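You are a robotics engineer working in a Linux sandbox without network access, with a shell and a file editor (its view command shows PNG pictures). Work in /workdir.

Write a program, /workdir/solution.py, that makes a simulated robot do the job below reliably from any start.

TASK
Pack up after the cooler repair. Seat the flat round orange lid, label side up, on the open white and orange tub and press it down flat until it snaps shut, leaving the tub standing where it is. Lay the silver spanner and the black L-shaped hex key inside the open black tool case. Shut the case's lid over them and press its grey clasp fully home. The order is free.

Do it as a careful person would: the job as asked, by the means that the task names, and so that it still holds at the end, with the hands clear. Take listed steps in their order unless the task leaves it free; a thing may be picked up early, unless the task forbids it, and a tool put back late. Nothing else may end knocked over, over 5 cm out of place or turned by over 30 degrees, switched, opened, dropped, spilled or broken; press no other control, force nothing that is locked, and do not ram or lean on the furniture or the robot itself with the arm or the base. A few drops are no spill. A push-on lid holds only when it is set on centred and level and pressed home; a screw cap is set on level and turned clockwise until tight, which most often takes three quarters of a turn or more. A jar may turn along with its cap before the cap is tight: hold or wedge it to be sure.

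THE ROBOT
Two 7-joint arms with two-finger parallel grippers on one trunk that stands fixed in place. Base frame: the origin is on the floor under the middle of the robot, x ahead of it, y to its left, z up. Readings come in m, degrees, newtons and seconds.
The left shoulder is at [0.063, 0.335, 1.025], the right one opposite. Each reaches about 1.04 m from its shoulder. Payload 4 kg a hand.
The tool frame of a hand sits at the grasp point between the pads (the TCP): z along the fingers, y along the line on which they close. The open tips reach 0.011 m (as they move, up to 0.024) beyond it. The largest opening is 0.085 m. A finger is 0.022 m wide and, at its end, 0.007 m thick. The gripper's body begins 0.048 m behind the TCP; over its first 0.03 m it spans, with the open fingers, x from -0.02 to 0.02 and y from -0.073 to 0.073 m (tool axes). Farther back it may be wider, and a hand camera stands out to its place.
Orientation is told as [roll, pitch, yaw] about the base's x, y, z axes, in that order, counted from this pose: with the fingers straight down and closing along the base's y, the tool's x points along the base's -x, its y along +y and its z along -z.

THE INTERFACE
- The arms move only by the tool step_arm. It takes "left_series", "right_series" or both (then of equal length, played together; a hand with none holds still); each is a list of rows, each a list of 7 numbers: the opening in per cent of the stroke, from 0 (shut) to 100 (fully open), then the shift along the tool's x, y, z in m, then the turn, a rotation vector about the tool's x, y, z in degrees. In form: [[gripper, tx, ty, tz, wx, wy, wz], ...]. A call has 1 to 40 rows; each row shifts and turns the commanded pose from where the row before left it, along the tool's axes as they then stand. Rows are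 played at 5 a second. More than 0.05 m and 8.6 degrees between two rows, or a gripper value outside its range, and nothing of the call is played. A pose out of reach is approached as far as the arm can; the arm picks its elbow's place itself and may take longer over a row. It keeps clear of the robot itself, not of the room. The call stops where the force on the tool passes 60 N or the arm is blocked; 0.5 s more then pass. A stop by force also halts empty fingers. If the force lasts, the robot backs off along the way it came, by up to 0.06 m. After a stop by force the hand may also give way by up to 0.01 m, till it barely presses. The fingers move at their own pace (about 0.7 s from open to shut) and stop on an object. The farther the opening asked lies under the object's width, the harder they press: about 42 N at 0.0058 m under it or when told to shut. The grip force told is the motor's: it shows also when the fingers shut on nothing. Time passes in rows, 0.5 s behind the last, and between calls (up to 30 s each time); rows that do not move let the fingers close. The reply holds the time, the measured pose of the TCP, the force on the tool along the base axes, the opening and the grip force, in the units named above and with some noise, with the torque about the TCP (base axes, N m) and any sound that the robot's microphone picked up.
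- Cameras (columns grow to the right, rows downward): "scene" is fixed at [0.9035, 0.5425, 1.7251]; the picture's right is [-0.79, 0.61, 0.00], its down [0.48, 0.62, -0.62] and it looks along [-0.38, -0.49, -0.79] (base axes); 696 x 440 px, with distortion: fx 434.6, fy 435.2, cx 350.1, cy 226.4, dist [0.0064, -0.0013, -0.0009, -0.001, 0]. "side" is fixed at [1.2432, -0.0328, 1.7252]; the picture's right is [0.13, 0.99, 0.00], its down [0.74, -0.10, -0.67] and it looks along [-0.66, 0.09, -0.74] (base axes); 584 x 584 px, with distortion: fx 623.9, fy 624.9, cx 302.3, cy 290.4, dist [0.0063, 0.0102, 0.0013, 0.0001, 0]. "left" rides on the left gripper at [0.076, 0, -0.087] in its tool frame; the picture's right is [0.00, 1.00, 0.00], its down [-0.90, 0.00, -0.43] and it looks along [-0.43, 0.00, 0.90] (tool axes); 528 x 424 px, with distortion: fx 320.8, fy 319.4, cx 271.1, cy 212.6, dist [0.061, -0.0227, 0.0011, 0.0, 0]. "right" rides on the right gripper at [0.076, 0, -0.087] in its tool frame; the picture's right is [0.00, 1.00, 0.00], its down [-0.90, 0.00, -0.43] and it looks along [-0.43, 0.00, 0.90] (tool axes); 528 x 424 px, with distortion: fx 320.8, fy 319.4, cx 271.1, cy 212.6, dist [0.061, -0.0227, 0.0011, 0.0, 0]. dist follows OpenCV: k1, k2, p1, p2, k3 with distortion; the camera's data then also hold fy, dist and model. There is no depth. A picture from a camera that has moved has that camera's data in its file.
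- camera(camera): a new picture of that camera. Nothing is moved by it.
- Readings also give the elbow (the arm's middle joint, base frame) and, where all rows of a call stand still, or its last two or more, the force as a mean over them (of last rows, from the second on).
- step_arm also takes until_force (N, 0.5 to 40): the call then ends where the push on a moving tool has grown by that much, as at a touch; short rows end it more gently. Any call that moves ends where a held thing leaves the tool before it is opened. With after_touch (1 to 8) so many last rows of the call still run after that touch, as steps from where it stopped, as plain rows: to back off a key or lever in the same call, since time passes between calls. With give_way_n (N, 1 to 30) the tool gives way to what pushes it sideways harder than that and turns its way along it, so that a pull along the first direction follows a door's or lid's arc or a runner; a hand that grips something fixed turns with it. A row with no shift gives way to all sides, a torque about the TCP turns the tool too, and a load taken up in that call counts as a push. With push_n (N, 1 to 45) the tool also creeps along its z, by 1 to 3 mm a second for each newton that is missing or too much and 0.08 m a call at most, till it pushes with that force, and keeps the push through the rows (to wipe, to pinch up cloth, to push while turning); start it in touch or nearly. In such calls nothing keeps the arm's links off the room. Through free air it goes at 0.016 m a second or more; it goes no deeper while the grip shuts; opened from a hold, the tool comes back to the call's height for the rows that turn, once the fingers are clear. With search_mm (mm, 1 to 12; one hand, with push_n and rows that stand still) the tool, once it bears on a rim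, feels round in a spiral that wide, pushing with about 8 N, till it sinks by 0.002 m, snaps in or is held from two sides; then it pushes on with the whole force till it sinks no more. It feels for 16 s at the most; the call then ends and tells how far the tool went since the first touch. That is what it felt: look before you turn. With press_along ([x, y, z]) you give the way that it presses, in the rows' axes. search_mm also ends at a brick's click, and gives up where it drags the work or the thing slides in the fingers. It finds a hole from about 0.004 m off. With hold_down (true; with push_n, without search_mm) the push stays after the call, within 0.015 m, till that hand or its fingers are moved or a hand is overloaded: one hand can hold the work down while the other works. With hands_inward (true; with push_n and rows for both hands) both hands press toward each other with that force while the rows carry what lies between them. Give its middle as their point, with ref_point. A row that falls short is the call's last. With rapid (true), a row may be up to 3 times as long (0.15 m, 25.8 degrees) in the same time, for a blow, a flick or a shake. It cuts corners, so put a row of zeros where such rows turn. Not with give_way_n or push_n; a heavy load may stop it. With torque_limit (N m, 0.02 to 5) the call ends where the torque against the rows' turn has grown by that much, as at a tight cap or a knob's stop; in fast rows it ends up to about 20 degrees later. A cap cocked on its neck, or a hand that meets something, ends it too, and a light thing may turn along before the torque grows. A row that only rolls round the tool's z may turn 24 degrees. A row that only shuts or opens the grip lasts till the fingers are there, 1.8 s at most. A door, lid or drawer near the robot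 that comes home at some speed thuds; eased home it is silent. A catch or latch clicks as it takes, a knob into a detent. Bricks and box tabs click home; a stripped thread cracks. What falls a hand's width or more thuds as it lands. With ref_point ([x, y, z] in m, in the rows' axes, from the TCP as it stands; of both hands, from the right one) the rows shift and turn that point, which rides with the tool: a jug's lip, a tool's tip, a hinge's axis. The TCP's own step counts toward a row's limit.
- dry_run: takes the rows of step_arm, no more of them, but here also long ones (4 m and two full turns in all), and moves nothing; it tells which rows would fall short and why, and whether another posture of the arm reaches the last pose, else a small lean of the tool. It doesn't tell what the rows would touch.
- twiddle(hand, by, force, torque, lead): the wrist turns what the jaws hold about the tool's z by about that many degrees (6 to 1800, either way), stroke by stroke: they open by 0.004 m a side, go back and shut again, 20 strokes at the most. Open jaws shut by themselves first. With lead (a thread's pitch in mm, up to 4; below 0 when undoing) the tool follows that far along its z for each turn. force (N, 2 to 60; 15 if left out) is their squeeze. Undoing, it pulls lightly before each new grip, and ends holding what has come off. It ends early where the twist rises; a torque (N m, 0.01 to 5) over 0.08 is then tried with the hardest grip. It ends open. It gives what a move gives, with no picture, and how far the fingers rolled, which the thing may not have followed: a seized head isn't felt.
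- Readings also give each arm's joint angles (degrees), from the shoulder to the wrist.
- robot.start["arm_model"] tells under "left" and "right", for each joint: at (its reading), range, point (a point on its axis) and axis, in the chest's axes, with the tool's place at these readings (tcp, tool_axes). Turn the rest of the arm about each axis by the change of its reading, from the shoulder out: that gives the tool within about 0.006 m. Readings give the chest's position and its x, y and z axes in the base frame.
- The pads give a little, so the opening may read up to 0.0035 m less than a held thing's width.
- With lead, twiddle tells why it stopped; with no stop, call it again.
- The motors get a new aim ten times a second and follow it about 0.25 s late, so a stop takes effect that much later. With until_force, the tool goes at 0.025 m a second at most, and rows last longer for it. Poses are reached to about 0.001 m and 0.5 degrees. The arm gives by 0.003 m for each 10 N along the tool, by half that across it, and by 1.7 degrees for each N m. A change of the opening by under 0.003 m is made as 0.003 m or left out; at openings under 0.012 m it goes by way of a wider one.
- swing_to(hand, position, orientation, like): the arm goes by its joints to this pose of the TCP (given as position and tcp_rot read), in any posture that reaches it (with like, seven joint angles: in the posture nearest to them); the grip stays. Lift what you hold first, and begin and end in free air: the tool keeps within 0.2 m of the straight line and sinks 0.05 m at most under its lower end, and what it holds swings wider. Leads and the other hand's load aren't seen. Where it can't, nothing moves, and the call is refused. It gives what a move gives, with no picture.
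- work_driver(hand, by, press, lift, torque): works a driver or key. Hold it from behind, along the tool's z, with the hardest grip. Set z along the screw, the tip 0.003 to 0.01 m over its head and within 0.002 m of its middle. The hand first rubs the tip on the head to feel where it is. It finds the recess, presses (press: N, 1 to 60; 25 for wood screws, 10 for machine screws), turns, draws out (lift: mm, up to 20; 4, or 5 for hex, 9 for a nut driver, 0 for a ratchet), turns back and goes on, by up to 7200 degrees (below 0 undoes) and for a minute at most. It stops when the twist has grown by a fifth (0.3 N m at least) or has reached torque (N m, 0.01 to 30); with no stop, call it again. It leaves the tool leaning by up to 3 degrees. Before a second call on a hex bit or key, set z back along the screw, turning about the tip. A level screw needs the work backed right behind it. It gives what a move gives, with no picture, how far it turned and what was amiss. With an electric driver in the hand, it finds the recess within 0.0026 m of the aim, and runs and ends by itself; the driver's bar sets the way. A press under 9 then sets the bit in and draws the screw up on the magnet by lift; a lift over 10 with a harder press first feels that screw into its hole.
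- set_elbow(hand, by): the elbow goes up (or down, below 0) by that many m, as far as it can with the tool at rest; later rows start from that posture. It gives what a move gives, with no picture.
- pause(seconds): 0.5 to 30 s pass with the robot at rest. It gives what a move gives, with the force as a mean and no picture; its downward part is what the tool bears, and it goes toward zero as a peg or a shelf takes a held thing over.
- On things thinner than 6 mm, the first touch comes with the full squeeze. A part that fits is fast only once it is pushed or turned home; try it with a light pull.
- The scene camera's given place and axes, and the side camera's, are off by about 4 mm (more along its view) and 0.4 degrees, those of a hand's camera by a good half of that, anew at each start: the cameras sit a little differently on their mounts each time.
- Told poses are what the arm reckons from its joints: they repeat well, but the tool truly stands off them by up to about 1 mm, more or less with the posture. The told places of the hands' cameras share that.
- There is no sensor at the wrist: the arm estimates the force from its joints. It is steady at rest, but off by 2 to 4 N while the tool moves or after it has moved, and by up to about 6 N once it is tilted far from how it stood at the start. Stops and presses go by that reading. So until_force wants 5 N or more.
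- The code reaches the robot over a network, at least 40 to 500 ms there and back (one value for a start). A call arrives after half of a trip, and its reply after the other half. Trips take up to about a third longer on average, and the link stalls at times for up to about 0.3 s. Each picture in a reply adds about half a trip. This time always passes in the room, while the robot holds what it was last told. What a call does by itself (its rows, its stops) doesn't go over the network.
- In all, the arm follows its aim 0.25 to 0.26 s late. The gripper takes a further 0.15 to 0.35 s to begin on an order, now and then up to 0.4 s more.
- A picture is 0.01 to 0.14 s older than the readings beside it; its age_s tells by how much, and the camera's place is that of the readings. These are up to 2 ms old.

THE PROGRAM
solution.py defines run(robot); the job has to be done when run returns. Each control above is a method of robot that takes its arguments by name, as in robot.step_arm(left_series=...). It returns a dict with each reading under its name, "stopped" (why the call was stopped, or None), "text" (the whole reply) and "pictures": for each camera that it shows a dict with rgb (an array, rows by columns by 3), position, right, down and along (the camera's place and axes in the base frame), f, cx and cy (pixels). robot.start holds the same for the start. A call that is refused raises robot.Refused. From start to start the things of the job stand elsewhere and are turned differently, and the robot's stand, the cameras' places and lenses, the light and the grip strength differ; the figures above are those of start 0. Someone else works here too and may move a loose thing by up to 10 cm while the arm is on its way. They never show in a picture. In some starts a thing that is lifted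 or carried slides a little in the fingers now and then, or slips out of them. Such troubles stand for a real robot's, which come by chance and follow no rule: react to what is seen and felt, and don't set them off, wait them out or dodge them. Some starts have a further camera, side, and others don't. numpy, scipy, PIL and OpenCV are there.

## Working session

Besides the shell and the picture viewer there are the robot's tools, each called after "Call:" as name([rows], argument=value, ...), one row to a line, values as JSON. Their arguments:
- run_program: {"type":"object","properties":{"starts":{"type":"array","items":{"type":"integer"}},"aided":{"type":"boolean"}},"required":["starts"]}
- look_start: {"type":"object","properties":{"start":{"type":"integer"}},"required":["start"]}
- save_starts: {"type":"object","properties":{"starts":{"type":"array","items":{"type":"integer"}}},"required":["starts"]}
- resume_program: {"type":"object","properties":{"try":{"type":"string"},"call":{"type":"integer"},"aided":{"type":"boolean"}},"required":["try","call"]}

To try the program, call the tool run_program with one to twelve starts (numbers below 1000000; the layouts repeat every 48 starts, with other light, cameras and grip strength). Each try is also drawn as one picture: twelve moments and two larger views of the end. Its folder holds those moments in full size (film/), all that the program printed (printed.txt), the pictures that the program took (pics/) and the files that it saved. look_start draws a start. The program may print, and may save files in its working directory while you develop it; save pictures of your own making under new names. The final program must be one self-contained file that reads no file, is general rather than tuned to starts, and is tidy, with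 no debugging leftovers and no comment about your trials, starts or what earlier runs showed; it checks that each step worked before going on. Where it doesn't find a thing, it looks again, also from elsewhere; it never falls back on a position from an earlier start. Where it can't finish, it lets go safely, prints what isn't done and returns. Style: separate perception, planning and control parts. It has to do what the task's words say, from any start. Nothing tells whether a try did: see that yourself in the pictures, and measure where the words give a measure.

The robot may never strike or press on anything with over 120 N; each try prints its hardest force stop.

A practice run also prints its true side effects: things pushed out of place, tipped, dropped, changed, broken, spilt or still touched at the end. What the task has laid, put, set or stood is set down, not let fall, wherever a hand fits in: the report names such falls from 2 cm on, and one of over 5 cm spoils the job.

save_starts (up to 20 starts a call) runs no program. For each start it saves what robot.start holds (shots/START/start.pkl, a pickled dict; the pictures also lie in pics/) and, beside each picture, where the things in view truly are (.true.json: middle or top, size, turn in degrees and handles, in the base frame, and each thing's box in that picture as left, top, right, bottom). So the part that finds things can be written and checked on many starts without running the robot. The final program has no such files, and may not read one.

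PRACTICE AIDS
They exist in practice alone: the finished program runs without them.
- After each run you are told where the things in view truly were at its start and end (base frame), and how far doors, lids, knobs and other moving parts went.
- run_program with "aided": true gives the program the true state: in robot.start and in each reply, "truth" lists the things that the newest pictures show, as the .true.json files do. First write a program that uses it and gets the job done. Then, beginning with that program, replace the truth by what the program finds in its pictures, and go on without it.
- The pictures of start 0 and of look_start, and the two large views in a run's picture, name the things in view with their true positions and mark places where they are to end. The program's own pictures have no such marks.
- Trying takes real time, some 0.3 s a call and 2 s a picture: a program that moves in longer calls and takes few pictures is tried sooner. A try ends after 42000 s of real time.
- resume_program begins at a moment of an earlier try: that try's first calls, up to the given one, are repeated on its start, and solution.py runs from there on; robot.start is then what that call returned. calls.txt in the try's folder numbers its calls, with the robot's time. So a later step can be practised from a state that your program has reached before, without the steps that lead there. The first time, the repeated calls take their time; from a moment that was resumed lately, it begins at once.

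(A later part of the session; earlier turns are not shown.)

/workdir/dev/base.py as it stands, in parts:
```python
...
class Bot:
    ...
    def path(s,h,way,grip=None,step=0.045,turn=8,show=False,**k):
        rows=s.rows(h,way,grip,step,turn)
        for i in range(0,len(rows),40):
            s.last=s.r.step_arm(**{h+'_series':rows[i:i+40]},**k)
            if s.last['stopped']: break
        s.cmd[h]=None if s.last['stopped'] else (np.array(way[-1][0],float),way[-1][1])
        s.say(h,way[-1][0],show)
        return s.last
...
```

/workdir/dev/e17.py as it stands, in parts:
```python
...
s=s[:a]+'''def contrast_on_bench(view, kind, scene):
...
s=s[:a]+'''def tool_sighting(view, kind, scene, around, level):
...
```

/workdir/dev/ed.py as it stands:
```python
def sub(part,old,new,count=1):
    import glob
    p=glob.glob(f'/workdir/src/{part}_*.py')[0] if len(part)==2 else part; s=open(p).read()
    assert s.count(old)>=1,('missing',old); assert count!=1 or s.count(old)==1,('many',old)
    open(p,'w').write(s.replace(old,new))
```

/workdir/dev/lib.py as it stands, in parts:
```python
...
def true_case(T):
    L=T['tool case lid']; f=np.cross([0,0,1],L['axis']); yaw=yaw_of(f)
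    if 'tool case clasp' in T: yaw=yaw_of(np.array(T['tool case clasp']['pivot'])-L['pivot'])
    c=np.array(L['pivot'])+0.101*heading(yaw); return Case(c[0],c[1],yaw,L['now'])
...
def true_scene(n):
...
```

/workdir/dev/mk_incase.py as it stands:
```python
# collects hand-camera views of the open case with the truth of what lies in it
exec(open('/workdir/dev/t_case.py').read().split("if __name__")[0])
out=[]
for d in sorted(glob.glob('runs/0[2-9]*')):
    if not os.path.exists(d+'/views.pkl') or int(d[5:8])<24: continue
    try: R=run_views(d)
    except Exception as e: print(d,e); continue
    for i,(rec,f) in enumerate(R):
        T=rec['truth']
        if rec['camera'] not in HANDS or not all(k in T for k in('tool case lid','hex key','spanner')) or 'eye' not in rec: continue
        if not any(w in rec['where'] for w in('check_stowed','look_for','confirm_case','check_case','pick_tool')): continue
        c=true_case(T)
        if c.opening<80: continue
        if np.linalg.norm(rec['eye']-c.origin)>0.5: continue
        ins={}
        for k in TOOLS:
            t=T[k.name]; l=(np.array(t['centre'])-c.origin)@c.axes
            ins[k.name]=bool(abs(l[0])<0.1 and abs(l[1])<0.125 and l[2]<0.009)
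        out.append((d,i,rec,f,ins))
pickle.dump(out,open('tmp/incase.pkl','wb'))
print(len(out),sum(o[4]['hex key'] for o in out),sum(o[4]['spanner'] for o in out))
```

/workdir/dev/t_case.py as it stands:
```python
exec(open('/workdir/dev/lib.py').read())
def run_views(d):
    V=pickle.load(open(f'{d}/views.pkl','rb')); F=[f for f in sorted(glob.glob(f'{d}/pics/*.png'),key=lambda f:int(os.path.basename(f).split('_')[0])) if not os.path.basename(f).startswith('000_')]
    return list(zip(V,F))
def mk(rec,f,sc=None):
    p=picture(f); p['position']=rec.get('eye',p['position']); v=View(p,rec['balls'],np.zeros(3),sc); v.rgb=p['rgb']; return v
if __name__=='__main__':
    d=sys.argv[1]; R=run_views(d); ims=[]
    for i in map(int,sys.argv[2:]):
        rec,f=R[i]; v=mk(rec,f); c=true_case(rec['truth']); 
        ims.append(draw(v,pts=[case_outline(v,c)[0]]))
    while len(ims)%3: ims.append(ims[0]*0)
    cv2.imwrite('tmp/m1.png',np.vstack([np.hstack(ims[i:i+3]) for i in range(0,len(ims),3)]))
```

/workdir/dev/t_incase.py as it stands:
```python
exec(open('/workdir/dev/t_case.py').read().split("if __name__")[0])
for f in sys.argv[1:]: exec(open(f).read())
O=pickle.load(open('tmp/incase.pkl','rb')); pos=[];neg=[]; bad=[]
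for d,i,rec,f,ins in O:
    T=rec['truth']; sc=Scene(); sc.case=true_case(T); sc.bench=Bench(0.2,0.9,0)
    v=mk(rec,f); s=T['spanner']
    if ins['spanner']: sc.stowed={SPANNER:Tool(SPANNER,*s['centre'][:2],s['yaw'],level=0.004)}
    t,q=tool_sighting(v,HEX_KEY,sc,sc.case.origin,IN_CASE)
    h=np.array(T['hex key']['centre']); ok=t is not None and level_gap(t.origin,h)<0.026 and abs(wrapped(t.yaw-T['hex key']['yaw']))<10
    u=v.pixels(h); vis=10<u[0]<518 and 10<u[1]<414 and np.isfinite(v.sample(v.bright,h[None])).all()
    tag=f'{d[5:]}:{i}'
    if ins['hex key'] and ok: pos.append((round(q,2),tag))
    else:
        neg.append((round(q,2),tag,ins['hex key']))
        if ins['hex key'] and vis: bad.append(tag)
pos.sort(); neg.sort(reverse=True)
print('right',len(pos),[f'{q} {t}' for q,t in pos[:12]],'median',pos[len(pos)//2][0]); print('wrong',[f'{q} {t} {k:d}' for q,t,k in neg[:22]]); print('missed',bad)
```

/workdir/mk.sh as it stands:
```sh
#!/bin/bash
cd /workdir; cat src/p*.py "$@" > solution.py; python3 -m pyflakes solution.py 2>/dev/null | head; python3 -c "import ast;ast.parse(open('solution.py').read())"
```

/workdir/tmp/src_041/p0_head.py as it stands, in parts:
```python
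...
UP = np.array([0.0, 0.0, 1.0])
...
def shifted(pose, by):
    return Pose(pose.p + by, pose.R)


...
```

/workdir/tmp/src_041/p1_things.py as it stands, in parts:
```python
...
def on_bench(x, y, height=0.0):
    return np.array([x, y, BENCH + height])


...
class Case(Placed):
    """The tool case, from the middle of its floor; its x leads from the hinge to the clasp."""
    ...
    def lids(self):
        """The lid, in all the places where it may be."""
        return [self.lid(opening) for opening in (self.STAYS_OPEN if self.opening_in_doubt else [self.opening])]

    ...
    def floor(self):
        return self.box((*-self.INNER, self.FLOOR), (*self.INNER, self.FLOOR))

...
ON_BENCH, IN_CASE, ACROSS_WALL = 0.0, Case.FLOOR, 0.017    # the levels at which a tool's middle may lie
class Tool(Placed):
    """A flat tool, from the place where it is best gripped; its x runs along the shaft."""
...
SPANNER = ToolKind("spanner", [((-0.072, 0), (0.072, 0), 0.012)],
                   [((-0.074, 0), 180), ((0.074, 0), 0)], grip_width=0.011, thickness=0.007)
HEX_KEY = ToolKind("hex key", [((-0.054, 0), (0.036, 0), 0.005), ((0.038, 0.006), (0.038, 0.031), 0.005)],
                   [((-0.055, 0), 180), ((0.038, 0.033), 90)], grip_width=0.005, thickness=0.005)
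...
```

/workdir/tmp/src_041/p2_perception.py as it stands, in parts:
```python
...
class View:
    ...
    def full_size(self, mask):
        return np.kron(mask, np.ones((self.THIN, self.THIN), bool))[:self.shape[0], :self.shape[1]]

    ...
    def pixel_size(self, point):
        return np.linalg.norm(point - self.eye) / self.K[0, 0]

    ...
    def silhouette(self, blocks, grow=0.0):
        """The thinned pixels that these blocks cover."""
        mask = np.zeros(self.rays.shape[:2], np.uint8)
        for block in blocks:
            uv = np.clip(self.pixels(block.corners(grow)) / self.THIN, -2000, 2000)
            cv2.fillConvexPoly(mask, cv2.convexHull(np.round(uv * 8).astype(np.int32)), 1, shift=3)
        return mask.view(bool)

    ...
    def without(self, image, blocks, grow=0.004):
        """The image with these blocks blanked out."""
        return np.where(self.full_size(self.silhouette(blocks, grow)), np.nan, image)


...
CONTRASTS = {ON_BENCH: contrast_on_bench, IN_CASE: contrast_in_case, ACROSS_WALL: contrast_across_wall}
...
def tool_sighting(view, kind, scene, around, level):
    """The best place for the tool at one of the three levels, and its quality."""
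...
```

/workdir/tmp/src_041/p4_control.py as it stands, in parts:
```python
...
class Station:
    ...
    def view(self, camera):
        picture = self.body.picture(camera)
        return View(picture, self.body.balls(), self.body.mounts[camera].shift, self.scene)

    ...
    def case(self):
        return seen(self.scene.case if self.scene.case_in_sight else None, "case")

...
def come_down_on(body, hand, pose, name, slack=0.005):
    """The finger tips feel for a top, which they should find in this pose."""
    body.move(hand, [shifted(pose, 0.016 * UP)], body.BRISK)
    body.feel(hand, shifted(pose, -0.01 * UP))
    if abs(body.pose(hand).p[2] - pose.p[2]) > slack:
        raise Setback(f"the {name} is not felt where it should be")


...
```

Call:
run_program(starts=[15], aided=true)

```text
start 15: the program ran to its end; ended at 384 s after 224 calls; force stops 0; side effects: none; picture: runs/041_start15/film.png
truly, at the start (base frame, m): hand cleaner tub middle [0.614, 0.464, 0.925], turned 150.0 degrees; spanner middle [0.748, -0.229, 0.883], turned 10.0 degrees; tool case top [0.793, 0.106, 0.884], turned -36.0 degrees; hex key middle [0.516, -0.485, 0.882], turned -38.0 degrees; tool case lid middle [0.707, 0.168, 1.01], turned to 92.1 degrees (shut 0.0, open 105.0); tool case clasp middle [0.888, 0.037, 0.889], turned to 75.0 degrees (shut 0.0, open 75.0)
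truly, at the end (base frame, m): hand cleaner tub middle [0.614, 0.464, 0.925], turned 150.0 degrees; spanner middle [0.817, 0.09, 0.887], turned 23.0 degrees; tool case top [0.794, 0.105, 0.884], turned -38.0 degrees; hex key middle [0.781, 0.133, 0.886], turned 35.0 degrees; tool case lid middle [0.795, 0.104, 0.91], turned to -0.0 degrees (shut 0.0, open 105.0); tool case clasp middle [0.882, 0.037, 0.905], turned to 0.0 degrees (shut 0.0, open 75.0); lid middle [0.614, 0.464, 0.968], turned -76.0 degrees
truly, parts that move: tool case lid turns from 0 (shut) to 105 (open) degrees: 92.1 at the start, -0 to 105 on the way, -0 at the end; tool case clasp turns from 0 (shut) to 75 (open) degrees: 75 at the start, -0 to 75 on the way, 0 at the end; cooler latch turns from 0 (shut) to 90 (open) degrees: -0 at the start, -0 to -0 on the way, -0 at the end; plain end carrying handle turns from 0 (shut) to 168 (open) degrees: -0 at the start, -0 to -0 on the way, -0 at the end; cooler lid turns from 0 (shut) to 100 (open) degrees: -0 at the start, -0 to -0 on the way, -0 at the end
in case: spanner False [0.023 0.006 0.   ]
in case: hex key False [-0.001  0.001  0.   ]
clasp force 15
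lid off [-0.0006 -0.0022  0.005 ]
pressed 28 ['snap']
done
```

```bash
cd /workdir && ls runs | tail -3 && tail -3 solution.py | cut -c1-100
```

```text
040_start21
040_start6
041_start15
    r=_hl(before,after,case)
    if r: print('      has_left',file=_log,flush=True)
    return r
```

Call:
run_program(starts=[18,22,23,24,26,34], aided=true)

```text
start 18: the program ran to its end; ended at 377 s after 255 calls; force stops 0; side effects: none; picture: runs/042_start18/film.png
truly, at the start (base frame, m): hand cleaner tub middle [0.617, 0.458, 0.925], turned 171.0 degrees; spanner middle [0.746, -0.582, 0.883], turned -144.0 degrees; tool case top [0.665, -0.162, 0.884], turned -169.0 degrees; hex key middle [0.54, -0.596, 0.882], turned 123.0 degrees; tool case lid middle [0.769, -0.141, 1.01], turned to 92.1 degrees (shut 0.0, open 105.0); tool case clasp middle [0.55, -0.185, 0.889], turned to 75.0 degrees (shut 0.0, open 75.0); lid middle [0.52, 0.22, 0.885], turned -90.0 degrees
truly, at the end (base frame, m): hand cleaner tub middle [0.617, 0.458, 0.925], turned 171.0 degrees; spanner middle [0.657, -0.189, 0.887], turned -99.0 degrees; tool case top [0.669, -0.166, 0.884], turned -169.0 degrees; hex key middle [0.599, -0.133, 0.886], turned 79.0 degrees; tool case lid middle [0.668, -0.166, 0.91], turned to -0.0 degrees (shut 0.0, open 105.0); tool case clasp middle [0.561, -0.187, 0.905], turned to 0.0 degrees (shut 0.0, open 75.0); lid middle [0.617, 0.458, 0.968], turned -80.0 degrees
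truly, parts that move: tool case lid turns from 0 (shut) to 105 (open) degrees: 92.1 at the start, -0 to 96.8 on the way, -0 at the end; tool case clasp turns from 0 (shut) to 75 (open) degrees: 75 at the start, -0 to 75 on the way, 0 at the end; cooler latch turns from 0 (shut) to 90 (open) degrees: -0 at the start, -0 to -0 on the way, -0 at the end; cooler lid turns from 0 (shut) to 100 (open) degrees: -0 at the start, -0 to -0 on the way, -0 at the end; plain end carrying handle turns from 0 (shut) to 168 (open) degrees: -0 at the start, -0 to -0 on the way, -0 at the end
in case: spanner False [ 0.002 -0.006  0.   ]
setback: the hex key is not in the fingers
setback: the hex key is not seen
in case: hex key False [-0.002  0.     0.   ]
clasp force 15
lid off [-0.0011 -0.0013  0.005 ]
pressed 28 ['snap']
done

start 22: the program ran to its end; ended at 346 s after 188 calls; force stops 0; side effects: none; picture: runs/042_start22/film.png
truly, at the start (base frame, m): hand cleaner tub middle [0.654, 0.367, 0.925], turned 105.0 degrees; spanner middle [0.645, -0.507, 0.883], turned -168.0 degrees; tool case top [0.657, -0.082, 0.884], turned 70.0 degrees; hex key middle [0.661, -0.281, 0.882], turned -155.0 degrees; tool case lid middle [0.621, -0.182, 1.01], turned to 92.1 degrees (shut 0.0, open 105.0); tool case clasp middle [0.696, 0.029, 0.889], turned to 75.0 degrees (shut 0.0, open 75.0)
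truly, at the end (base frame, m): hand cleaner tub middle [0.655, 0.367, 0.925], turned 106.0 degrees; spanner middle [0.644, -0.069, 0.887], turned -165.0 degrees; tool case top [0.658, -0.086, 0.884], turned 73.0 degrees; hex key middle [0.696, -0.11, 0.886], turned -167.0 degrees; tool case lid middle [0.658, -0.085, 0.91], turned to -0.0 degrees (shut 0.0, open 105.0); tool case clasp middle [0.69, 0.02, 0.905], turned to 0.0 degrees (shut 0.0, open 75.0); lid middle [0.655, 0.367, 0.968], turned -90.0 degrees
truly, parts that move: tool case lid turns from 0 (shut) to 105 (open) degrees: 92.1 at the start, -0 to 105 on the way, -0 at the end; tool case clasp turns from 0 (shut) to 75 (open) degrees: 75 at the start, -0 to 75 on the way, 0 at the end; cooler latch turns from 0 (shut) to 90 (open) degrees: -0 at the start, -0 to -0 on the way, -0 at the end; cooler lid turns from 0 (shut) to 100 (open) degrees: -0 at the start, -0 to -0 on the way, -0 at the end; plain end carrying handle turns from 0 (shut) to 168 (open) degrees: -0 at the start, -0 to -0 on the way, -0 at the end
in case: spanner False [-0.    -0.002  0.   ]
in case: hex key False [0.001 0.003 0.   ]
clasp force 22
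lid off [-0.0011 -0.0017  0.005 ]
pressed 22 ['snap']
done

start 23: the program ran to its end; ended at 337 s after 196 calls; force stops 0; side effects: none; picture: runs/042_start23/film.png
truly, at the start (base frame, m): hand cleaner tub middle [0.54, 0.471, 0.925], turned 138.0 degrees; spanner middle [0.567, -0.427, 0.883], turned 47.0 degrees; tool case top [0.668, 0.059, 0.884], turned -123.0 degrees; hex key middle [0.704, -0.299, 0.882], turned -23.0 degrees; tool case lid middle [0.726, 0.148, 1.01], turned to 92.1 degrees (shut 0.0, open 105.0); tool case clasp middle [0.603, -0.039, 0.889], turned to 75.0 degrees (shut 0.0, open 75.0); lid middle [0.47, 0.32, 0.885], turned -90.0 degrees
truly, at the end (base frame, m): hand cleaner tub middle [0.54, 0.471, 0.925], turned 138.0 degrees; spanner middle [0.664, 0.045, 0.887], turned -13.0 degrees; tool case top [0.674, 0.057, 0.884], turned -123.0 degrees; hex key middle [0.682, -0.003, 0.886], turned -38.0 degrees; tool case lid middle [0.674, 0.057, 0.91], turned to -0.0 degrees (shut 0.0, open 105.0); tool case clasp middle [0.614, -0.035, 0.905], turned to 0.0 degrees (shut 0.0, open 75.0); lid middle [0.54, 0.471, 0.968], turned -79.0 degrees
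truly, parts that move: tool case lid turns from 0 (shut) to 105 (open) degrees: 92.1 at the start, -0 to 104.6 on the way, -0 at the end; tool case clasp turns from 0 (shut) to 75 (open) degrees: 75 at the start, -0 to 75 on the way, 0 at the end; cooler latch turns from 0 (shut) to 90 (open) degrees: -0 at the start, -0 to -0 on the way, -0 at the end; cooler lid turns from 0 (shut) to 100 (open) degrees: -0 at the start, -0 to -0 on the way, -0 at the end; plain end carrying handle turns from 0 (shut) to 168 (open) degrees: -0 at the start, -0 to -0 on the way, -0 at the end
in case: spanner False [-0.002 -0.002  0.   ]
in case: hex key False [ 0.001 -0.002  0.   ]
clasp force 15
lid off [0.     0.0004 0.005 ]
pressed 33 ['snap']
done

start 24: the program ran to its end; ended at 424 s after 252 calls; force stops 0; side effects: none; picture: runs/042_start24/film.png
truly, at the start (base frame, m): hand cleaner tub middle [0.672, 0.416, 0.925], turned 157.0 degrees; spanner middle [0.801, -0.303, 0.883], turned 90.0 degrees; tool case top [0.631, -0.038, 0.884], turned 153.0 degrees; hex key middle [0.569, -0.33, 0.882], turned 142.0 degrees; tool case lid middle [0.725, -0.087, 1.01], turned to 92.1 degrees (shut 0.0, open 105.0); tool case clasp middle [0.527, 0.016, 0.889], turned to 75.0 degrees (shut 0.0, open 75.0); tool case middle [0.636, -0.021, 0.893], turned 153.0 degrees
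truly, at the end (base frame, m): hand cleaner tub middle [0.673, 0.416, 0.925], turned 157.0 degrees; spanner middle [0.609, -0.023, 0.887], turned 70.0 degrees; tool case top [0.636, -0.038, 0.884], turned 154.0 degrees; hex key middle [0.656, -0.068, 0.886], turned -121.0 degrees; tool case lid middle [0.636, -0.038, 0.91], turned to -0.0 degrees (shut 0.0, open 105.0); tool case clasp middle [0.538, 0.01, 0.905], turned to 0.0 degrees (shut 0.0, open 75.0); lid middle [0.673, 0.416, 0.968], turned -89.0 degrees
truly, parts that move: tool case lid turns from 0 (shut) to 105 (open) degrees: 92.1 at the start, -0 to 105 on the way, -0 at the end; tool case clasp turns from 0 (shut) to 75 (open) degrees: 75 at the start, -0 to 75 on the way, 0 at the end; cooler latch turns from 0 (shut) to 90 (open) degrees: -0 at the start, -0 to -0 on the way, -0 at the end; plain end carrying handle turns from 0 (shut) to 168 (open) degrees: -0 at the start, -0 to -0 on the way, -0 at the end; cooler lid turns from 0 (shut) to 100 (open) degrees: -0 at the start, -0 to -0 on the way, -0 at the end
setback: the right hand was stopped: stopped in row 5 (right hand): the held thing left the tool; the commanded pose is now the measured one
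in case: spanner False [0.    0.004 0.   ]
setback: the hex key is not in the fingers
in case: hex key False [ 0.001 -0.004  0.   ]
clasp force 22
lid off [-0.0007 -0.0011  0.005 ]
pressed 22 ['snap']
done

start 26: the program ran to its end; ended at 347 s after 196 calls; force stops 0; side effects: none; picture: runs/042_start26/film.png
truly, at the start (base frame, m): hand cleaner tub middle [0.879, 0.077, 0.925], turned -20.0 degrees; spanner middle [0.709, -0.494, 0.883], turned -89.0 degrees; tool case top [0.648, -0.11, 0.884], turned -89.0 degrees; hex key middle [0.586, -0.574, 0.882], turned -69.0 degrees; tool case lid middle [0.646, -0.004, 1.01], turned to 92.1 degrees (shut 0.0, open 105.0); tool case clasp middle [0.651, -0.228, 0.889], turned to 75.0 degrees (shut 0.0, open 75.0)
truly, at the end (base frame, m): hand cleaner tub middle [0.88, 0.076, 0.925], turned -20.0 degrees; spanner middle [0.672, -0.124, 0.887], turned -30.0 degrees; tool case top [0.652, -0.109, 0.884], turned -89.0 degrees; hex key middle [0.589, -0.114, 0.886], turned -84.0 degrees; tool case lid middle [0.652, -0.11, 0.91], turned to -0.0 degrees (shut 0.0, open 105.0); tool case clasp middle [0.655, -0.219, 0.905], turned to 0.0 degrees (shut 0.0, open 75.0)
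truly, parts that move: tool case lid turns from 0 (shut) to 105 (open) degrees: 92.1 at the start, -0 to 105 on the way, -0 at the end; tool case clasp turns from 0 (shut) to 75 (open) degrees: 75 at the start, -0 to 75 on the way, 0 at the end; cooler latch turns from 0 (shut) to 90 (open) degrees: -0 at the start, -0 to -0 on the way, -0 at the end; cooler lid turns from 0 (shut) to 100 (open) degrees: -0 at the start, -0 to -0 on the way, -0 at the end; plain end carrying handle turns from 0 (shut) to 168 (open) degrees: -0 at the start, -0 to -0 on the way, -0 at the end
in case: spanner False [ 0.002 -0.005  0.   ]
in case: hex key True [0. 0. 0.]
clasp force 15
lid off [-0.0013 -0.0004  0.005 ]
pressed 33 ['snap']
done

start 34: the program ran to its end; ended at 556 s after 307 calls; force stops 0; side effects: none; picture: runs/042_start34/film.png
truly, at the start (base frame, m): hand cleaner tub middle [0.785, 0.169, 0.925], turned 163.0 degrees; spanner middle [0.76, -0.167, 0.883], turned -86.0 degrees; tool case top [0.582, -0.098, 0.884], turned 14.0 degrees; hex key middle [0.672, -0.526, 0.882], turned -63.0 degrees; tool case lid middle [0.479, -0.124, 1.01], turned to 92.1 degrees (shut 0.0, open 105.0); tool case clasp middle [0.696, -0.07, 0.889], turned to 75.0 degrees (shut 0.0, open 75.0); tool case middle [0.589, -0.115, 0.893], turned 14.0 degrees
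truly, at the end (base frame, m): hand cleaner tub middle [0.785, 0.169, 0.925], turned 163.0 degrees; spanner middle [0.61, -0.086, 0.887], turned -77.0 degrees; tool case top [0.581, -0.102, 0.884], turned 16.0 degrees; hex key middle [0.559, -0.116, 0.886], turned 104.0 degrees; tool case lid middle [0.582, -0.102, 0.91], turned to -0.0 degrees (shut 0.0, open 105.0); tool case clasp middle [0.687, -0.072, 0.905], turned to 0.0 degrees (shut 0.0, open 75.0)
truly, parts that move: tool case lid turns from 0 (shut) to 105 (open) degrees: 92.1 at the start, -0 to 92.4 on the way, -0 at the end; tool case clasp turns from 0 (shut) to 75 (open) degrees: 75 at the start, -0 to 75 on the way, 0 at the end; plain end carrying handle turns from 0 (shut) to 168 (open) degrees: -0 at the start, -0 to -0 on the way, -0 at the end; cooler latch turns from 0 (shut) to 90 (open) degrees: -0 at the start, -0 to -0 on the way, -0 at the end; cooler lid turns from 0 (shut) to 100 (open) degrees: -0 at the start, -0 to -0 on the way, -0 at the end
setback: the spanner is not felt where it should be
setback: the spanner is not felt where it should be
setback: the spanner is not felt where it should be
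setback: the right hand was stopped: stopped in row 6 (right hand): the held thing left the tool; the commanded pose is now the measured one
in case: spanner False [-0.006  0.006  0.   ]
in case: hex key False [0.003 0.003 0.   ]
clasp force 22
lid off [-0.0011 -0.0006  0.005 ]
pressed 33 ['snap']
done
```

```bash
cd /workdir && grep -n "come_down_on\|free_tool\|SETBACK\|plan_tool\|withdraw" runs/042_start34/trace.txt | head -50 | cut -c1-230; grep -n "def freeing_options" -A32 src/p3*.py; grep -n "def tip_on" -A8 src/p3*.py
```

```text
18:      plan_tool_transfer None 0.0s
19:      plan_tool_transfer None 0.0s
21:11 38 grip<free_tool<bring_within_reach l [0.692, -0.0631, 1.0071] F [1.7, -2.0, 3.3] w 0.0   
22:12 39 move<come_down_on<free_tool l [0.755, -0.102, 0.9351] F [0.3, 0.5, 3.1] w 0.0    | ooler lid [[1.033 -0.385 0.895] -0.0] | ed cooler [[1.031 -0.386 1.052] -74.0 180] | ware bowl [[0.93 0.31 0.903] -90.0 0]
23:13 42 feel<come_down_on<free_tool l [0.755, -0.1025, 0.9123] F [-0.7, -0.3, 7.7] w 0.0   
24:14 44 free_tool<bring_within_reach<stow_tool l [0.752, -0.1309, 0.9116] F [0.3, 3.0, 11.0] w 0.0    | spanner [[0.758 -0.196 0.883] -87.0 1]
25:15 46 move<free_tool<bring_within_reach l [0.6955, -0.1002, 0.9839] F [1.9, -0.4, 2.6] w 0.0    | spanner [[0.757 -0.196 0.883] -87.0 1]
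26:16 47 move<free_tool<bring_within_reach l [0.6978, -0.0989, 0.9921] F [0.7, -0.4, 1.4] w 0.0   
38:      plan_tool_transfer None 0.0s
39:      plan_tool_transfer None 0.0s
41:24 66 grip<free_tool<bring_within_reach r [0.7213, -0.2658, 1.0246] F [-1.0, 0.8, 1.3] w 0.0   
42:25 68 move<come_down_on<free_tool r [0.7667, -0.2606, 0.9363] F [-1.8, -0.3, 1.4] w 0.0   
43:26 70 feel<come_down_on<free_tool r [0.7663, -0.261, 0.9104] F [-1.6, -1.0, 1.3] w 0.0   
44:      SETBACK 0 the spanner is not felt where it should be
45:27 72 ease_off<withdraw<_traced_withdraw r [0.7532, -0.2627, 0.9427] F [-1.6, 0.1, -0.4] w 0.0   
46:28 74 move<withdraw<_traced_withdraw r [0.722, -0.2661, 1.0253] F [-2.6, 1.2, -1.8] w 0.0   
58:      plan_tool_transfer None 0.0s
59:      plan_tool_transfer None 0.0s
61:36 90 grip<free_tool<bring_within_reach r [0.7185, -0.2536, 1.0248] F [-1.4, 0.3, 0.6] w 0.0   
62:37 92 move<come_down_on<free_tool r [0.7626, -0.2478, 0.9354] F [-0.9, 0.3, 0.7] w 0.0   
63:38 95 feel<come_down_on<free_tool r [0.7627, -0.248, 0.9097] F [0.0, 0.3, 1.6] w 0.0   
64:      SETBACK 1 the spanner is not felt where it should be
65:39 97 ease_off<withdraw<_traced_withdraw r [0.7491, -0.2497, 0.9411] F [-0.5, 0.4, 0.4] w 0.0   
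66:40 99 move<withdraw<_traced_withdraw r [0.7178, -0.2536, 1.0255] F [-1.7, 0.6, -0.6] w 0.0   
78:      plan_tool_transfer None 0.0s
79:      plan_tool_transfer None 0.0s
81:48 115 grip<free_tool<bring_within_reach r [0.6991, -0.2558, 1.0165] F [-2.2, -0.4, 0.5] w 0.0   
82:49 117 move<come_down_on<free_tool r [0.7603, -0.2483, 0.9357] F [-1.5, 1.5, 0.3] w 0.0   
83:50 120 feel<come_down_on<free_tool r [0.7606, -0.2487, 0.9101] F [-1.3, -0.2, 1.5] w 0.0   
84:      SETBACK 2 the spanner is not felt where it should be
85:51 121 ease_off<withdraw<_traced_withdraw r [0.742, -0.2505, 0.9395] F [-0.9, 1.5, -1.2] w 0.0   
86:52 123 move<withdraw<_traced_withdraw r [0.6983, -0.256, 1.0169] F [-0.7, 0.7, -0.2] w 0.0   
98:      plan_tool_transfer None 0.0s
99:      plan_tool_transfer None 0.0s
101:60 139 grip<free_tool<bring_within_reach r [0.6979, -0.3021, 1.007] F [-1.3, 0.2, 0.3] w 0.0   
102:61 141 move<come_down_on<free_tool r [0.758, -0.258, 0.9349] F [-1.4, -0.3, -0.2] w 0.0   
103:62 144 feel<come_down_on<free_tool r [0.758, -0.2583, 0.9106] F [-2.4, 0.7, 3.7] w 0.0    | spanner [[0.758 -0.196 0.883] -87.0 1]
104:63 145 free_tool<bring_within_reach<stow_tool r [0.7553, -0.2886, 0.9105] F [0.8, -1.0, 13.1] w 0.0    | spanner [[0.756 -0.226 0.883] -88.0 1]
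105:64 148 move<free_tool<bring_within_reach r [0.701, -0.3233, 0.9822] F [0.0, 0.1, 0.4] w 0.0    | spanner [[0.755 -0.227 0.883] -88.0 1]
106:65 149 move<free_tool<bring_within_reach r [0.7033, -0.3246, 0.9912] F [-1.4, 0.4, -0.5] w 0.0   
118:      plan_tool_transfer None 0.0s
119:      plan_tool_transfer None 0.0s
121:73 165 grip<free_tool<bring_within_reach r [0.7049, -0.3214, 1.0162] F [-0.6, 0.2, 1.1] w 0.0   
122:74 167 move<come_down_on<free_tool r [0.7566, -0.2862, 0.9346] F [-0.8, -1.2, 0.9] w 0.0   
123:75 170 feel<come_down_on<free_tool r [0.7569, -0.2873, 0.9113] F [-2.2, 0.1, 2.9] w 0.0    | spanner [[0.756 -0.227 0.883] -88.0 1]
124:76 176 free_tool<bring_within_reach<stow_tool r [0.6749, -0.4356, 0.911] F [1.0, -0.3, 11.3] w 0.0    | spanner [[0.675 -0.375 0.883] -89.0 1] | nch brush [[0.908 -0.765 0.903] -86.0 0]
125:77 179 move<free_tool<bring_within_reach r [0.627, -0.4629, 0.9905] F [-1.6, 0.6, 0.0] w 0.0   
126:78 180 move<free_tool<bring_within_reach r [0.629, -0.4624, 0.9989] F [-1.8, -0.2, -0.8] w 0.0   
138:      plan_tool_transfer right 0.04 {'lean': 0, 'side': 1, 'off_middle': 0} 2.2s
152:      SETBACK 3 the right hand was stopped: stopped in row 6 (right hand): the held thing left the tool; the commanded pose is now the measured one
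608:def freeing_options(planner, scene, tool):
609-    """A finger tip bears on the tool near one end, and draws it to where it has room and is in reach."""
610-    def room(outlines):
611-        return room_on_bench(outlines, scene, tool.kind)
612-
613-    shifts = np.vstack([far * heading(np.arange(0, 360, 20)) for far in np.arange(0.03, 0.18, 0.02)])
614-    start, *rooms = (room(tool.outline() + part * shifts[:, None]) for part in (0, 0.33, 0.66, 1))
615-    reach = np.min([np.linalg.norm((tool.origin + shifts - arm.shoulder)[:, :2], axis=1)
616-                    for arm in planner.arms.values()], axis=0)
617-    costs = 40 * np.maximum(0.045 - rooms[-1], 0) + 4 * np.linalg.norm(shifts, axis=1) + 10 * np.maximum(reach - 0.6, 0)
618-    costs[(rooms[-1] < 0.012) | (np.min(rooms, axis=0) < np.minimum(start, 0.015) - 0.002)] = np.inf
619-    for point, i in itertools.product(tool.near_ends(), np.argsort(costs)[:min(5, np.isfinite(costs).sum())]):
620-        for option in stroke_options(planner, [point, point + shifts[i]], ("bench",)):
621-            option.cost += costs[i] + 30 * max(0.04 - room(point[None, None])[0], 0)
622-            yield option
623-
624-
625-# ---------------------------------------------------------------- ways to shut the case
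626-
627-STRADDLE_OPENING = 0.046
628-
629-
630-def straddle_poses(case, side, z, radius, flip):
631-    """The open fingers take the lid's side edge between them, lower it and draw out from under it."""
632-    outward = side * case.axes[:, 1]
633-    nearly_shut = np.degrees((0.003 + 0.014 / np.hypot(z[0], z[1])) / radius)
634-    openings = np.linspace(np.mean(Case.STAYS_OPEN), nearly_shut, 11)
635-    poses = []
636-    for opening, play, depth in zip(openings, [0.017, 0.008] + [0] * 9, [0.028] + [0.02] * 10):
637-        along, _, over = case.lid_axes(opening).T
638-        edge = case.at(Case.HINGE) + radius * along + Case.HALF[1] * outward - 0.002 * over
639-        y = unit(np.cross(z, along))
640-        y *= np.sign(y @ over)
374:def tip_on(point, R, opening=0.0):
375-    """The pose in which the lowest part of the finger tips is on the point."""
376-    half = np.array([FINGER_HALF_WIDTH, opening / 2 + FINGER_END])
377-    lowest = -half * np.clip(R[2, :2] / 0.15, -1, 1)
378-    tips = point - R[:, :2] @ lowest
379-    tips[2] = point[2] + np.abs(R[2, :2]) @ half
380-    return Pose(tips - tip_reach(opening) * R[:, 2], R)
381-
382-
```

View /workdir/runs/042_start34/film.png

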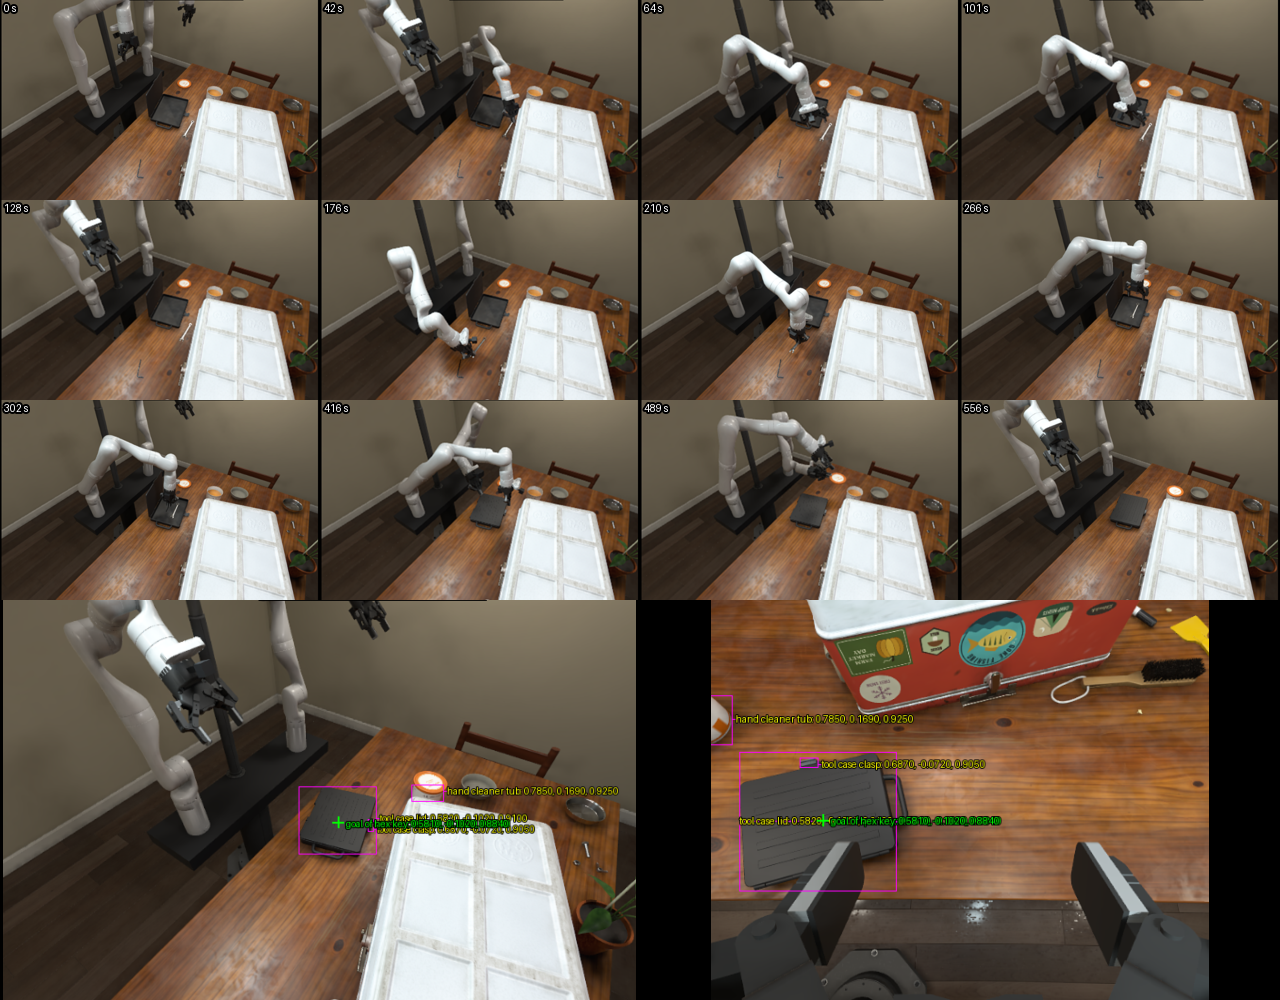

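```bash
cd /workdir && python3 - <<'E'
import sys; sys.path.insert(0,'dev')
from ed import sub
sub('p4','come_down_on(body, hand, shifted(down, 0.006 * UP), tool.kind.name, 0.009)','come_down_on(body, hand, shifted(down, 0.003 * UP), tool.kind.name, 0.012)')
E
grep -n "check_stowed" -A1 runs/042_start26/trace.txt | cut -c1-160; grep -h "in case" runs/0[3-4]*/printed.txt | awk '{print $3,$4,$5}' | sed 's/\[.*//' | sort | uniq -c; cat dev/t_show.py; python3 dev/t_show.py 042_start26:$(grep "check_stowed" runs/042_start26/trace.txt | grep VIEW | grep -v "scene\|side" | tail -1 | awk '{print $3}')
```

```text
38:27 59 grip<check_stowed<stow_tool r [0.6384, -0.1101, 1.0295] F [-0.1, -1.2, -0.3] w 0.0851   
39:28 VIEW 10 scene case_has_left<check_stowed<sto 
40:29 VIEW 11 side case_has_left<check_stowed<sto 
41:30 VIEW 12 right check_stowed<stow_tool<<lambda 
42-      find_tool [ 0.6663 -0.1295] 149.8 0.004 0.1s
--
72:53 98 grip<check_stowed<stow_tool r [0.5708, -0.1245, 1.032] F [0.2, -0.5, -0.9] w 0.0851   
73:54 VIEW 22 scene case_has_left<check_stowed<sto 
74:55 VIEW 23 side case_has_left<check_stowed<sto 
75:56 VIEW 24 right check_stowed<stow_tool<<lambda 
76-      find_tool None 0.3s
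     27 hex key False
      1 hex key True
     30 spanner False 
exec(open('/workdir/dev/t_case.py').read().split("if __name__")[0])
ims=[]
for a in sys.argv[1:]:
    d,i=a.split(':'); rec,f=run_views('runs/'+d)[int(i)]; ims.append(cv2.imread(f))
ims=[cv2.resize(i,(528,424)) for i in ims]
while len(ims)%3: ims.append(ims[0]*0)
cv2.imwrite('tmp/m1.png',np.vstack([np.hstack(ims[i:i+3]) for i in range(0,len(ims),3)]))
```

View /workdir/tmp/m1.png

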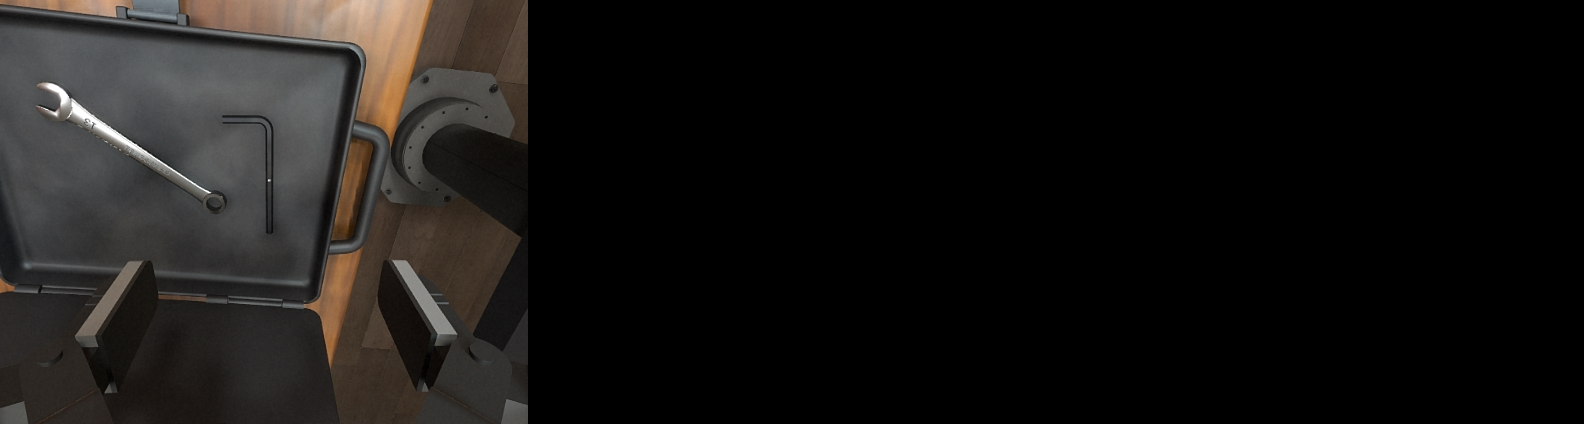

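```bash
cd /workdir && python3 dev/mk_incase.py && python3 dev/t_incase.py > tmp/o1.txt & cd /workdir; sleep 8; cat > tmp/v1.py <<'E'
def contrast_in_case(view, kind, scene):
    """The same for the floor of the case."""
    light = np.log(view.bright + 0.05)
    if kind is HEX_KEY:     # a sheen may run along its middle
        sheen = int(0.004 / view.pixel_size(scene.case.origin)) + 1
        light = np.minimum(light, ndimage.grey_opening(np.nan_to_num(light), size=sheen))
    image = view.without(light * (-1.0 if kind is SPANNER else 2.0), scene.case.lids())
    image[~view.full_size(view.silhouette([scene.case.floor()]))] = np.nan
    if kind is HEX_KEY and np.isfinite(image).any():    # or the floor beside the spanner would pass for dark
        image = np.minimum(image, np.nanmedian(image) + 0.15)
    return image
CONTRASTS[IN_CASE]=contrast_in_case
E
python3 dev/t_incase.py tmp/v1.py > tmp/o2.txt; wait; cat tmp/o1.txt tmp/o2.txt
```

```text
238 86 165
right 71 ['0.59 042_start18:44', '0.68 034_start9:127', '0.71 034_start9:103', '0.73 029_start9:160', '0.75 040_start18:24', '0.76 024_start8:13', '0.77 036_start12:49', '0.8 040_start18:75', '0.81 029_start9:138', '0.82 034_start9:151', '0.85 042_start22:24', '0.88 030_start10:24'] median 0.95
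wrong ['0.85 029_start9:177 1', '0.84 026_start2:12 0', '0.83 029_start9:53 0', '0.8 040_start18:78 1', '0.79 029_start9:150 1', '0.76 040_start18:72 1', '0.76 024_start1:9 0', '0.75 029_start9:182 1', '0.75 029_start9:131 0', '0.71 027_start2:9 0', '0.71 024_start19:21 0', '0.69 040_start18:81 1', '0.69 034_start9:46 0', '0.68 029_start9:19 0', '0.68 024_start8:9 0', '0.68 024_start0:12 0', '0.67 029_start9:29 0', '0.67 028_start9:89 0', '0.65 034_start9:47 0', '0.64 042_start34:44 0', '0.62 029_start9:155 1', '0.61 036_start13:12 0']
missed ['026_start2:16', '029_start9:150', '029_start9:155', '029_start9:177', '029_start9:182', '030_start4:36', '034_start9:163', '036_start11:32', '040_start18:72', '040_start18:78', '040_start18:81']
right 72 ['0.65 042_start18:44', '0.67 034_start9:127', '0.68 040_start18:75', '0.72 034_start9:103', '0.73 029_start9:160', '0.76 024_start8:13', '0.77 036_start12:49', '0.77 040_start18:72', '0.79 040_start18:24', '0.82 034_start9:151', '0.87 036_start4:27', '0.88 029_start9:138'] median 0.96
wrong ['0.83 029_start9:53 0', '0.83 029_start9:177 1', '0.81 026_start2:12 0', '0.8 040_start18:78 1', '0.8 029_start9:150 1', '0.75 024_start1:9 0', '0.73 029_start9:182 1', '0.71 027_start2:9 0', '0.71 024_start19:21 0', '0.71 024_start0:12 0', '0.69 029_start9:19 0', '0.68 040_start18:81 1', '0.68 034_start9:46 0', '0.67 024_start8:9 0', '0.66 029_start9:29 0', '0.65 036_start9:30 0', '0.63 029_start9:155 1', '0.63 029_start9:131 0', '0.62 028_start9:89 0', '0.61 042_start34:44 0', '0.61 034_start9:47 0', '0.59 036_start13:12 0']
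missed ['026_start2:16', '029_start9:150', '029_start9:155', '029_start9:177', '029_start9:182', '030_start4:36', '034_start9:163', '036_start11:32', '040_start18:78', '040_start18:81']
```

```bash
cd /workdir && grep -n "find_case" runs/042_start26/trace.txt | head -4; cat > tmp/d3.py <<'E'
exec(open('/workdir/dev/t_case.py').read().split("if __name__")[0])
R=run_views('runs/042_start26'); st,sc=true_scene(26); rec,f=R[24]; T=rec['truth']; sc.case=true_case(T); print(sc.case.origin,sc.case.yaw,sc.case.opening,T['hex key']); s=T['spanner']
sc.stowed={SPANNER:Tool(SPANNER,*s['centre'][:2],s['yaw'],level=0.004)}
v=mk(rec,f,sc)
for var in (0,1):
    if var: exec(open('tmp/v1.py').read())
    for around in (sc.case.origin,np.array(T['hex key']['centre'])):
        t,q=tool_sighting(v,HEX_KEY,sc,around,IN_CASE); print(var,q,t.origin,t.yaw)
E
python3 tmp/d3.py
```

```text
10:      find_case [ 0.6488 -0.1093] -89.0 91.75 1.9s
46:      find_case [ 0.6463 -0.1083] -89.2 90.0 1.0s
80:      find_case [ 0.6473 -0.1078] -89.3 93.25 1.1s
85:      find_case [ 0.6448 -0.1068] -90.3 93.25 0.5s
[ 0.64797036 -0.10998078  0.88      ] -88.88217541761388 92.2 {'name': 'hex key', 'centre': [0.585, -0.115, 0.886], 'size': [0.095, 0.036, 0.005], 'yaw': -84.0, 'tilt': 0, 'foot_top_z': [0.884, 0.889], 'handles': [[0.569, -0.107, 0.886]]}
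0 0.9415046130264748 [ 0.57247036 -0.12223078  0.88      ] 276.75
0 0.9976699539556048 [ 0.573   -0.12625  0.88   ] 276.5
1 0.9975220562589859 [ 0.57047036 -0.12348078  0.88      ] 278.5
1 0.9944578677257374 [ 0.572  -0.1265  0.88  ] 276.75
```

```bash
cd /workdir && cat > tmp/d3.py <<'E'
exec(open('/workdir/dev/t_case.py').read().split("if __name__")[0])
R=run_views('runs/042_start26'); st,sc=true_scene(26); rec,f=R[24]; T=rec['truth']; sc.case=Case(0.6463,-0.1083,-89.2,90.0); s=T['spanner']
sc.stowed={SPANNER:Tool(SPANNER,0.6663,-0.1295,149.8,level=0.004)}
v=mk(rec,f,sc)
for var in (0,1):
    if var: exec(open('tmp/v1.py').read())
    print(var,[round(float(tool_sighting(v,HEX_KEY,sc,on_bench(0.57+dx,-0.124),IN_CASE)[1]),2) for dx in np.arange(0,0.002,0.00025)])
E
python3 tmp/d3.py
```

```text
0 [0.94, 1.0, 1.0, 1.0, 1.0, 0.95, 0.56, 0.58]
1 [1.0, 1.0, 1.0, 1.0, 1.0, 1.0, 1.0, 1.0]
```

```bash
cd /workdir && python3 - <<'E'
import sys; sys.path.insert(0,'dev')
from ed import sub
sub('p2','''    image = view.without(np.log(view.bright + 0.05) * (-1.0 if kind is SPANNER else 2.0), scene.case.lids())
''','''    light = np.log(view.bright + 0.05)
    if kind is HEX_KEY:     # a sheen may run along its middle
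        sheen = int(0.004 / view.pixel_size(scene.case.origin)) + 1
        light = np.minimum(light, ndimage.grey_opening(np.nan_to_num(light), size=sheen))
    image = view.without(light * (-1.0 if kind is SPANNER else 2.0), scene.case.lids())
''')
E
./mk.sh dev/trace.py
```

```text
(no output)
```

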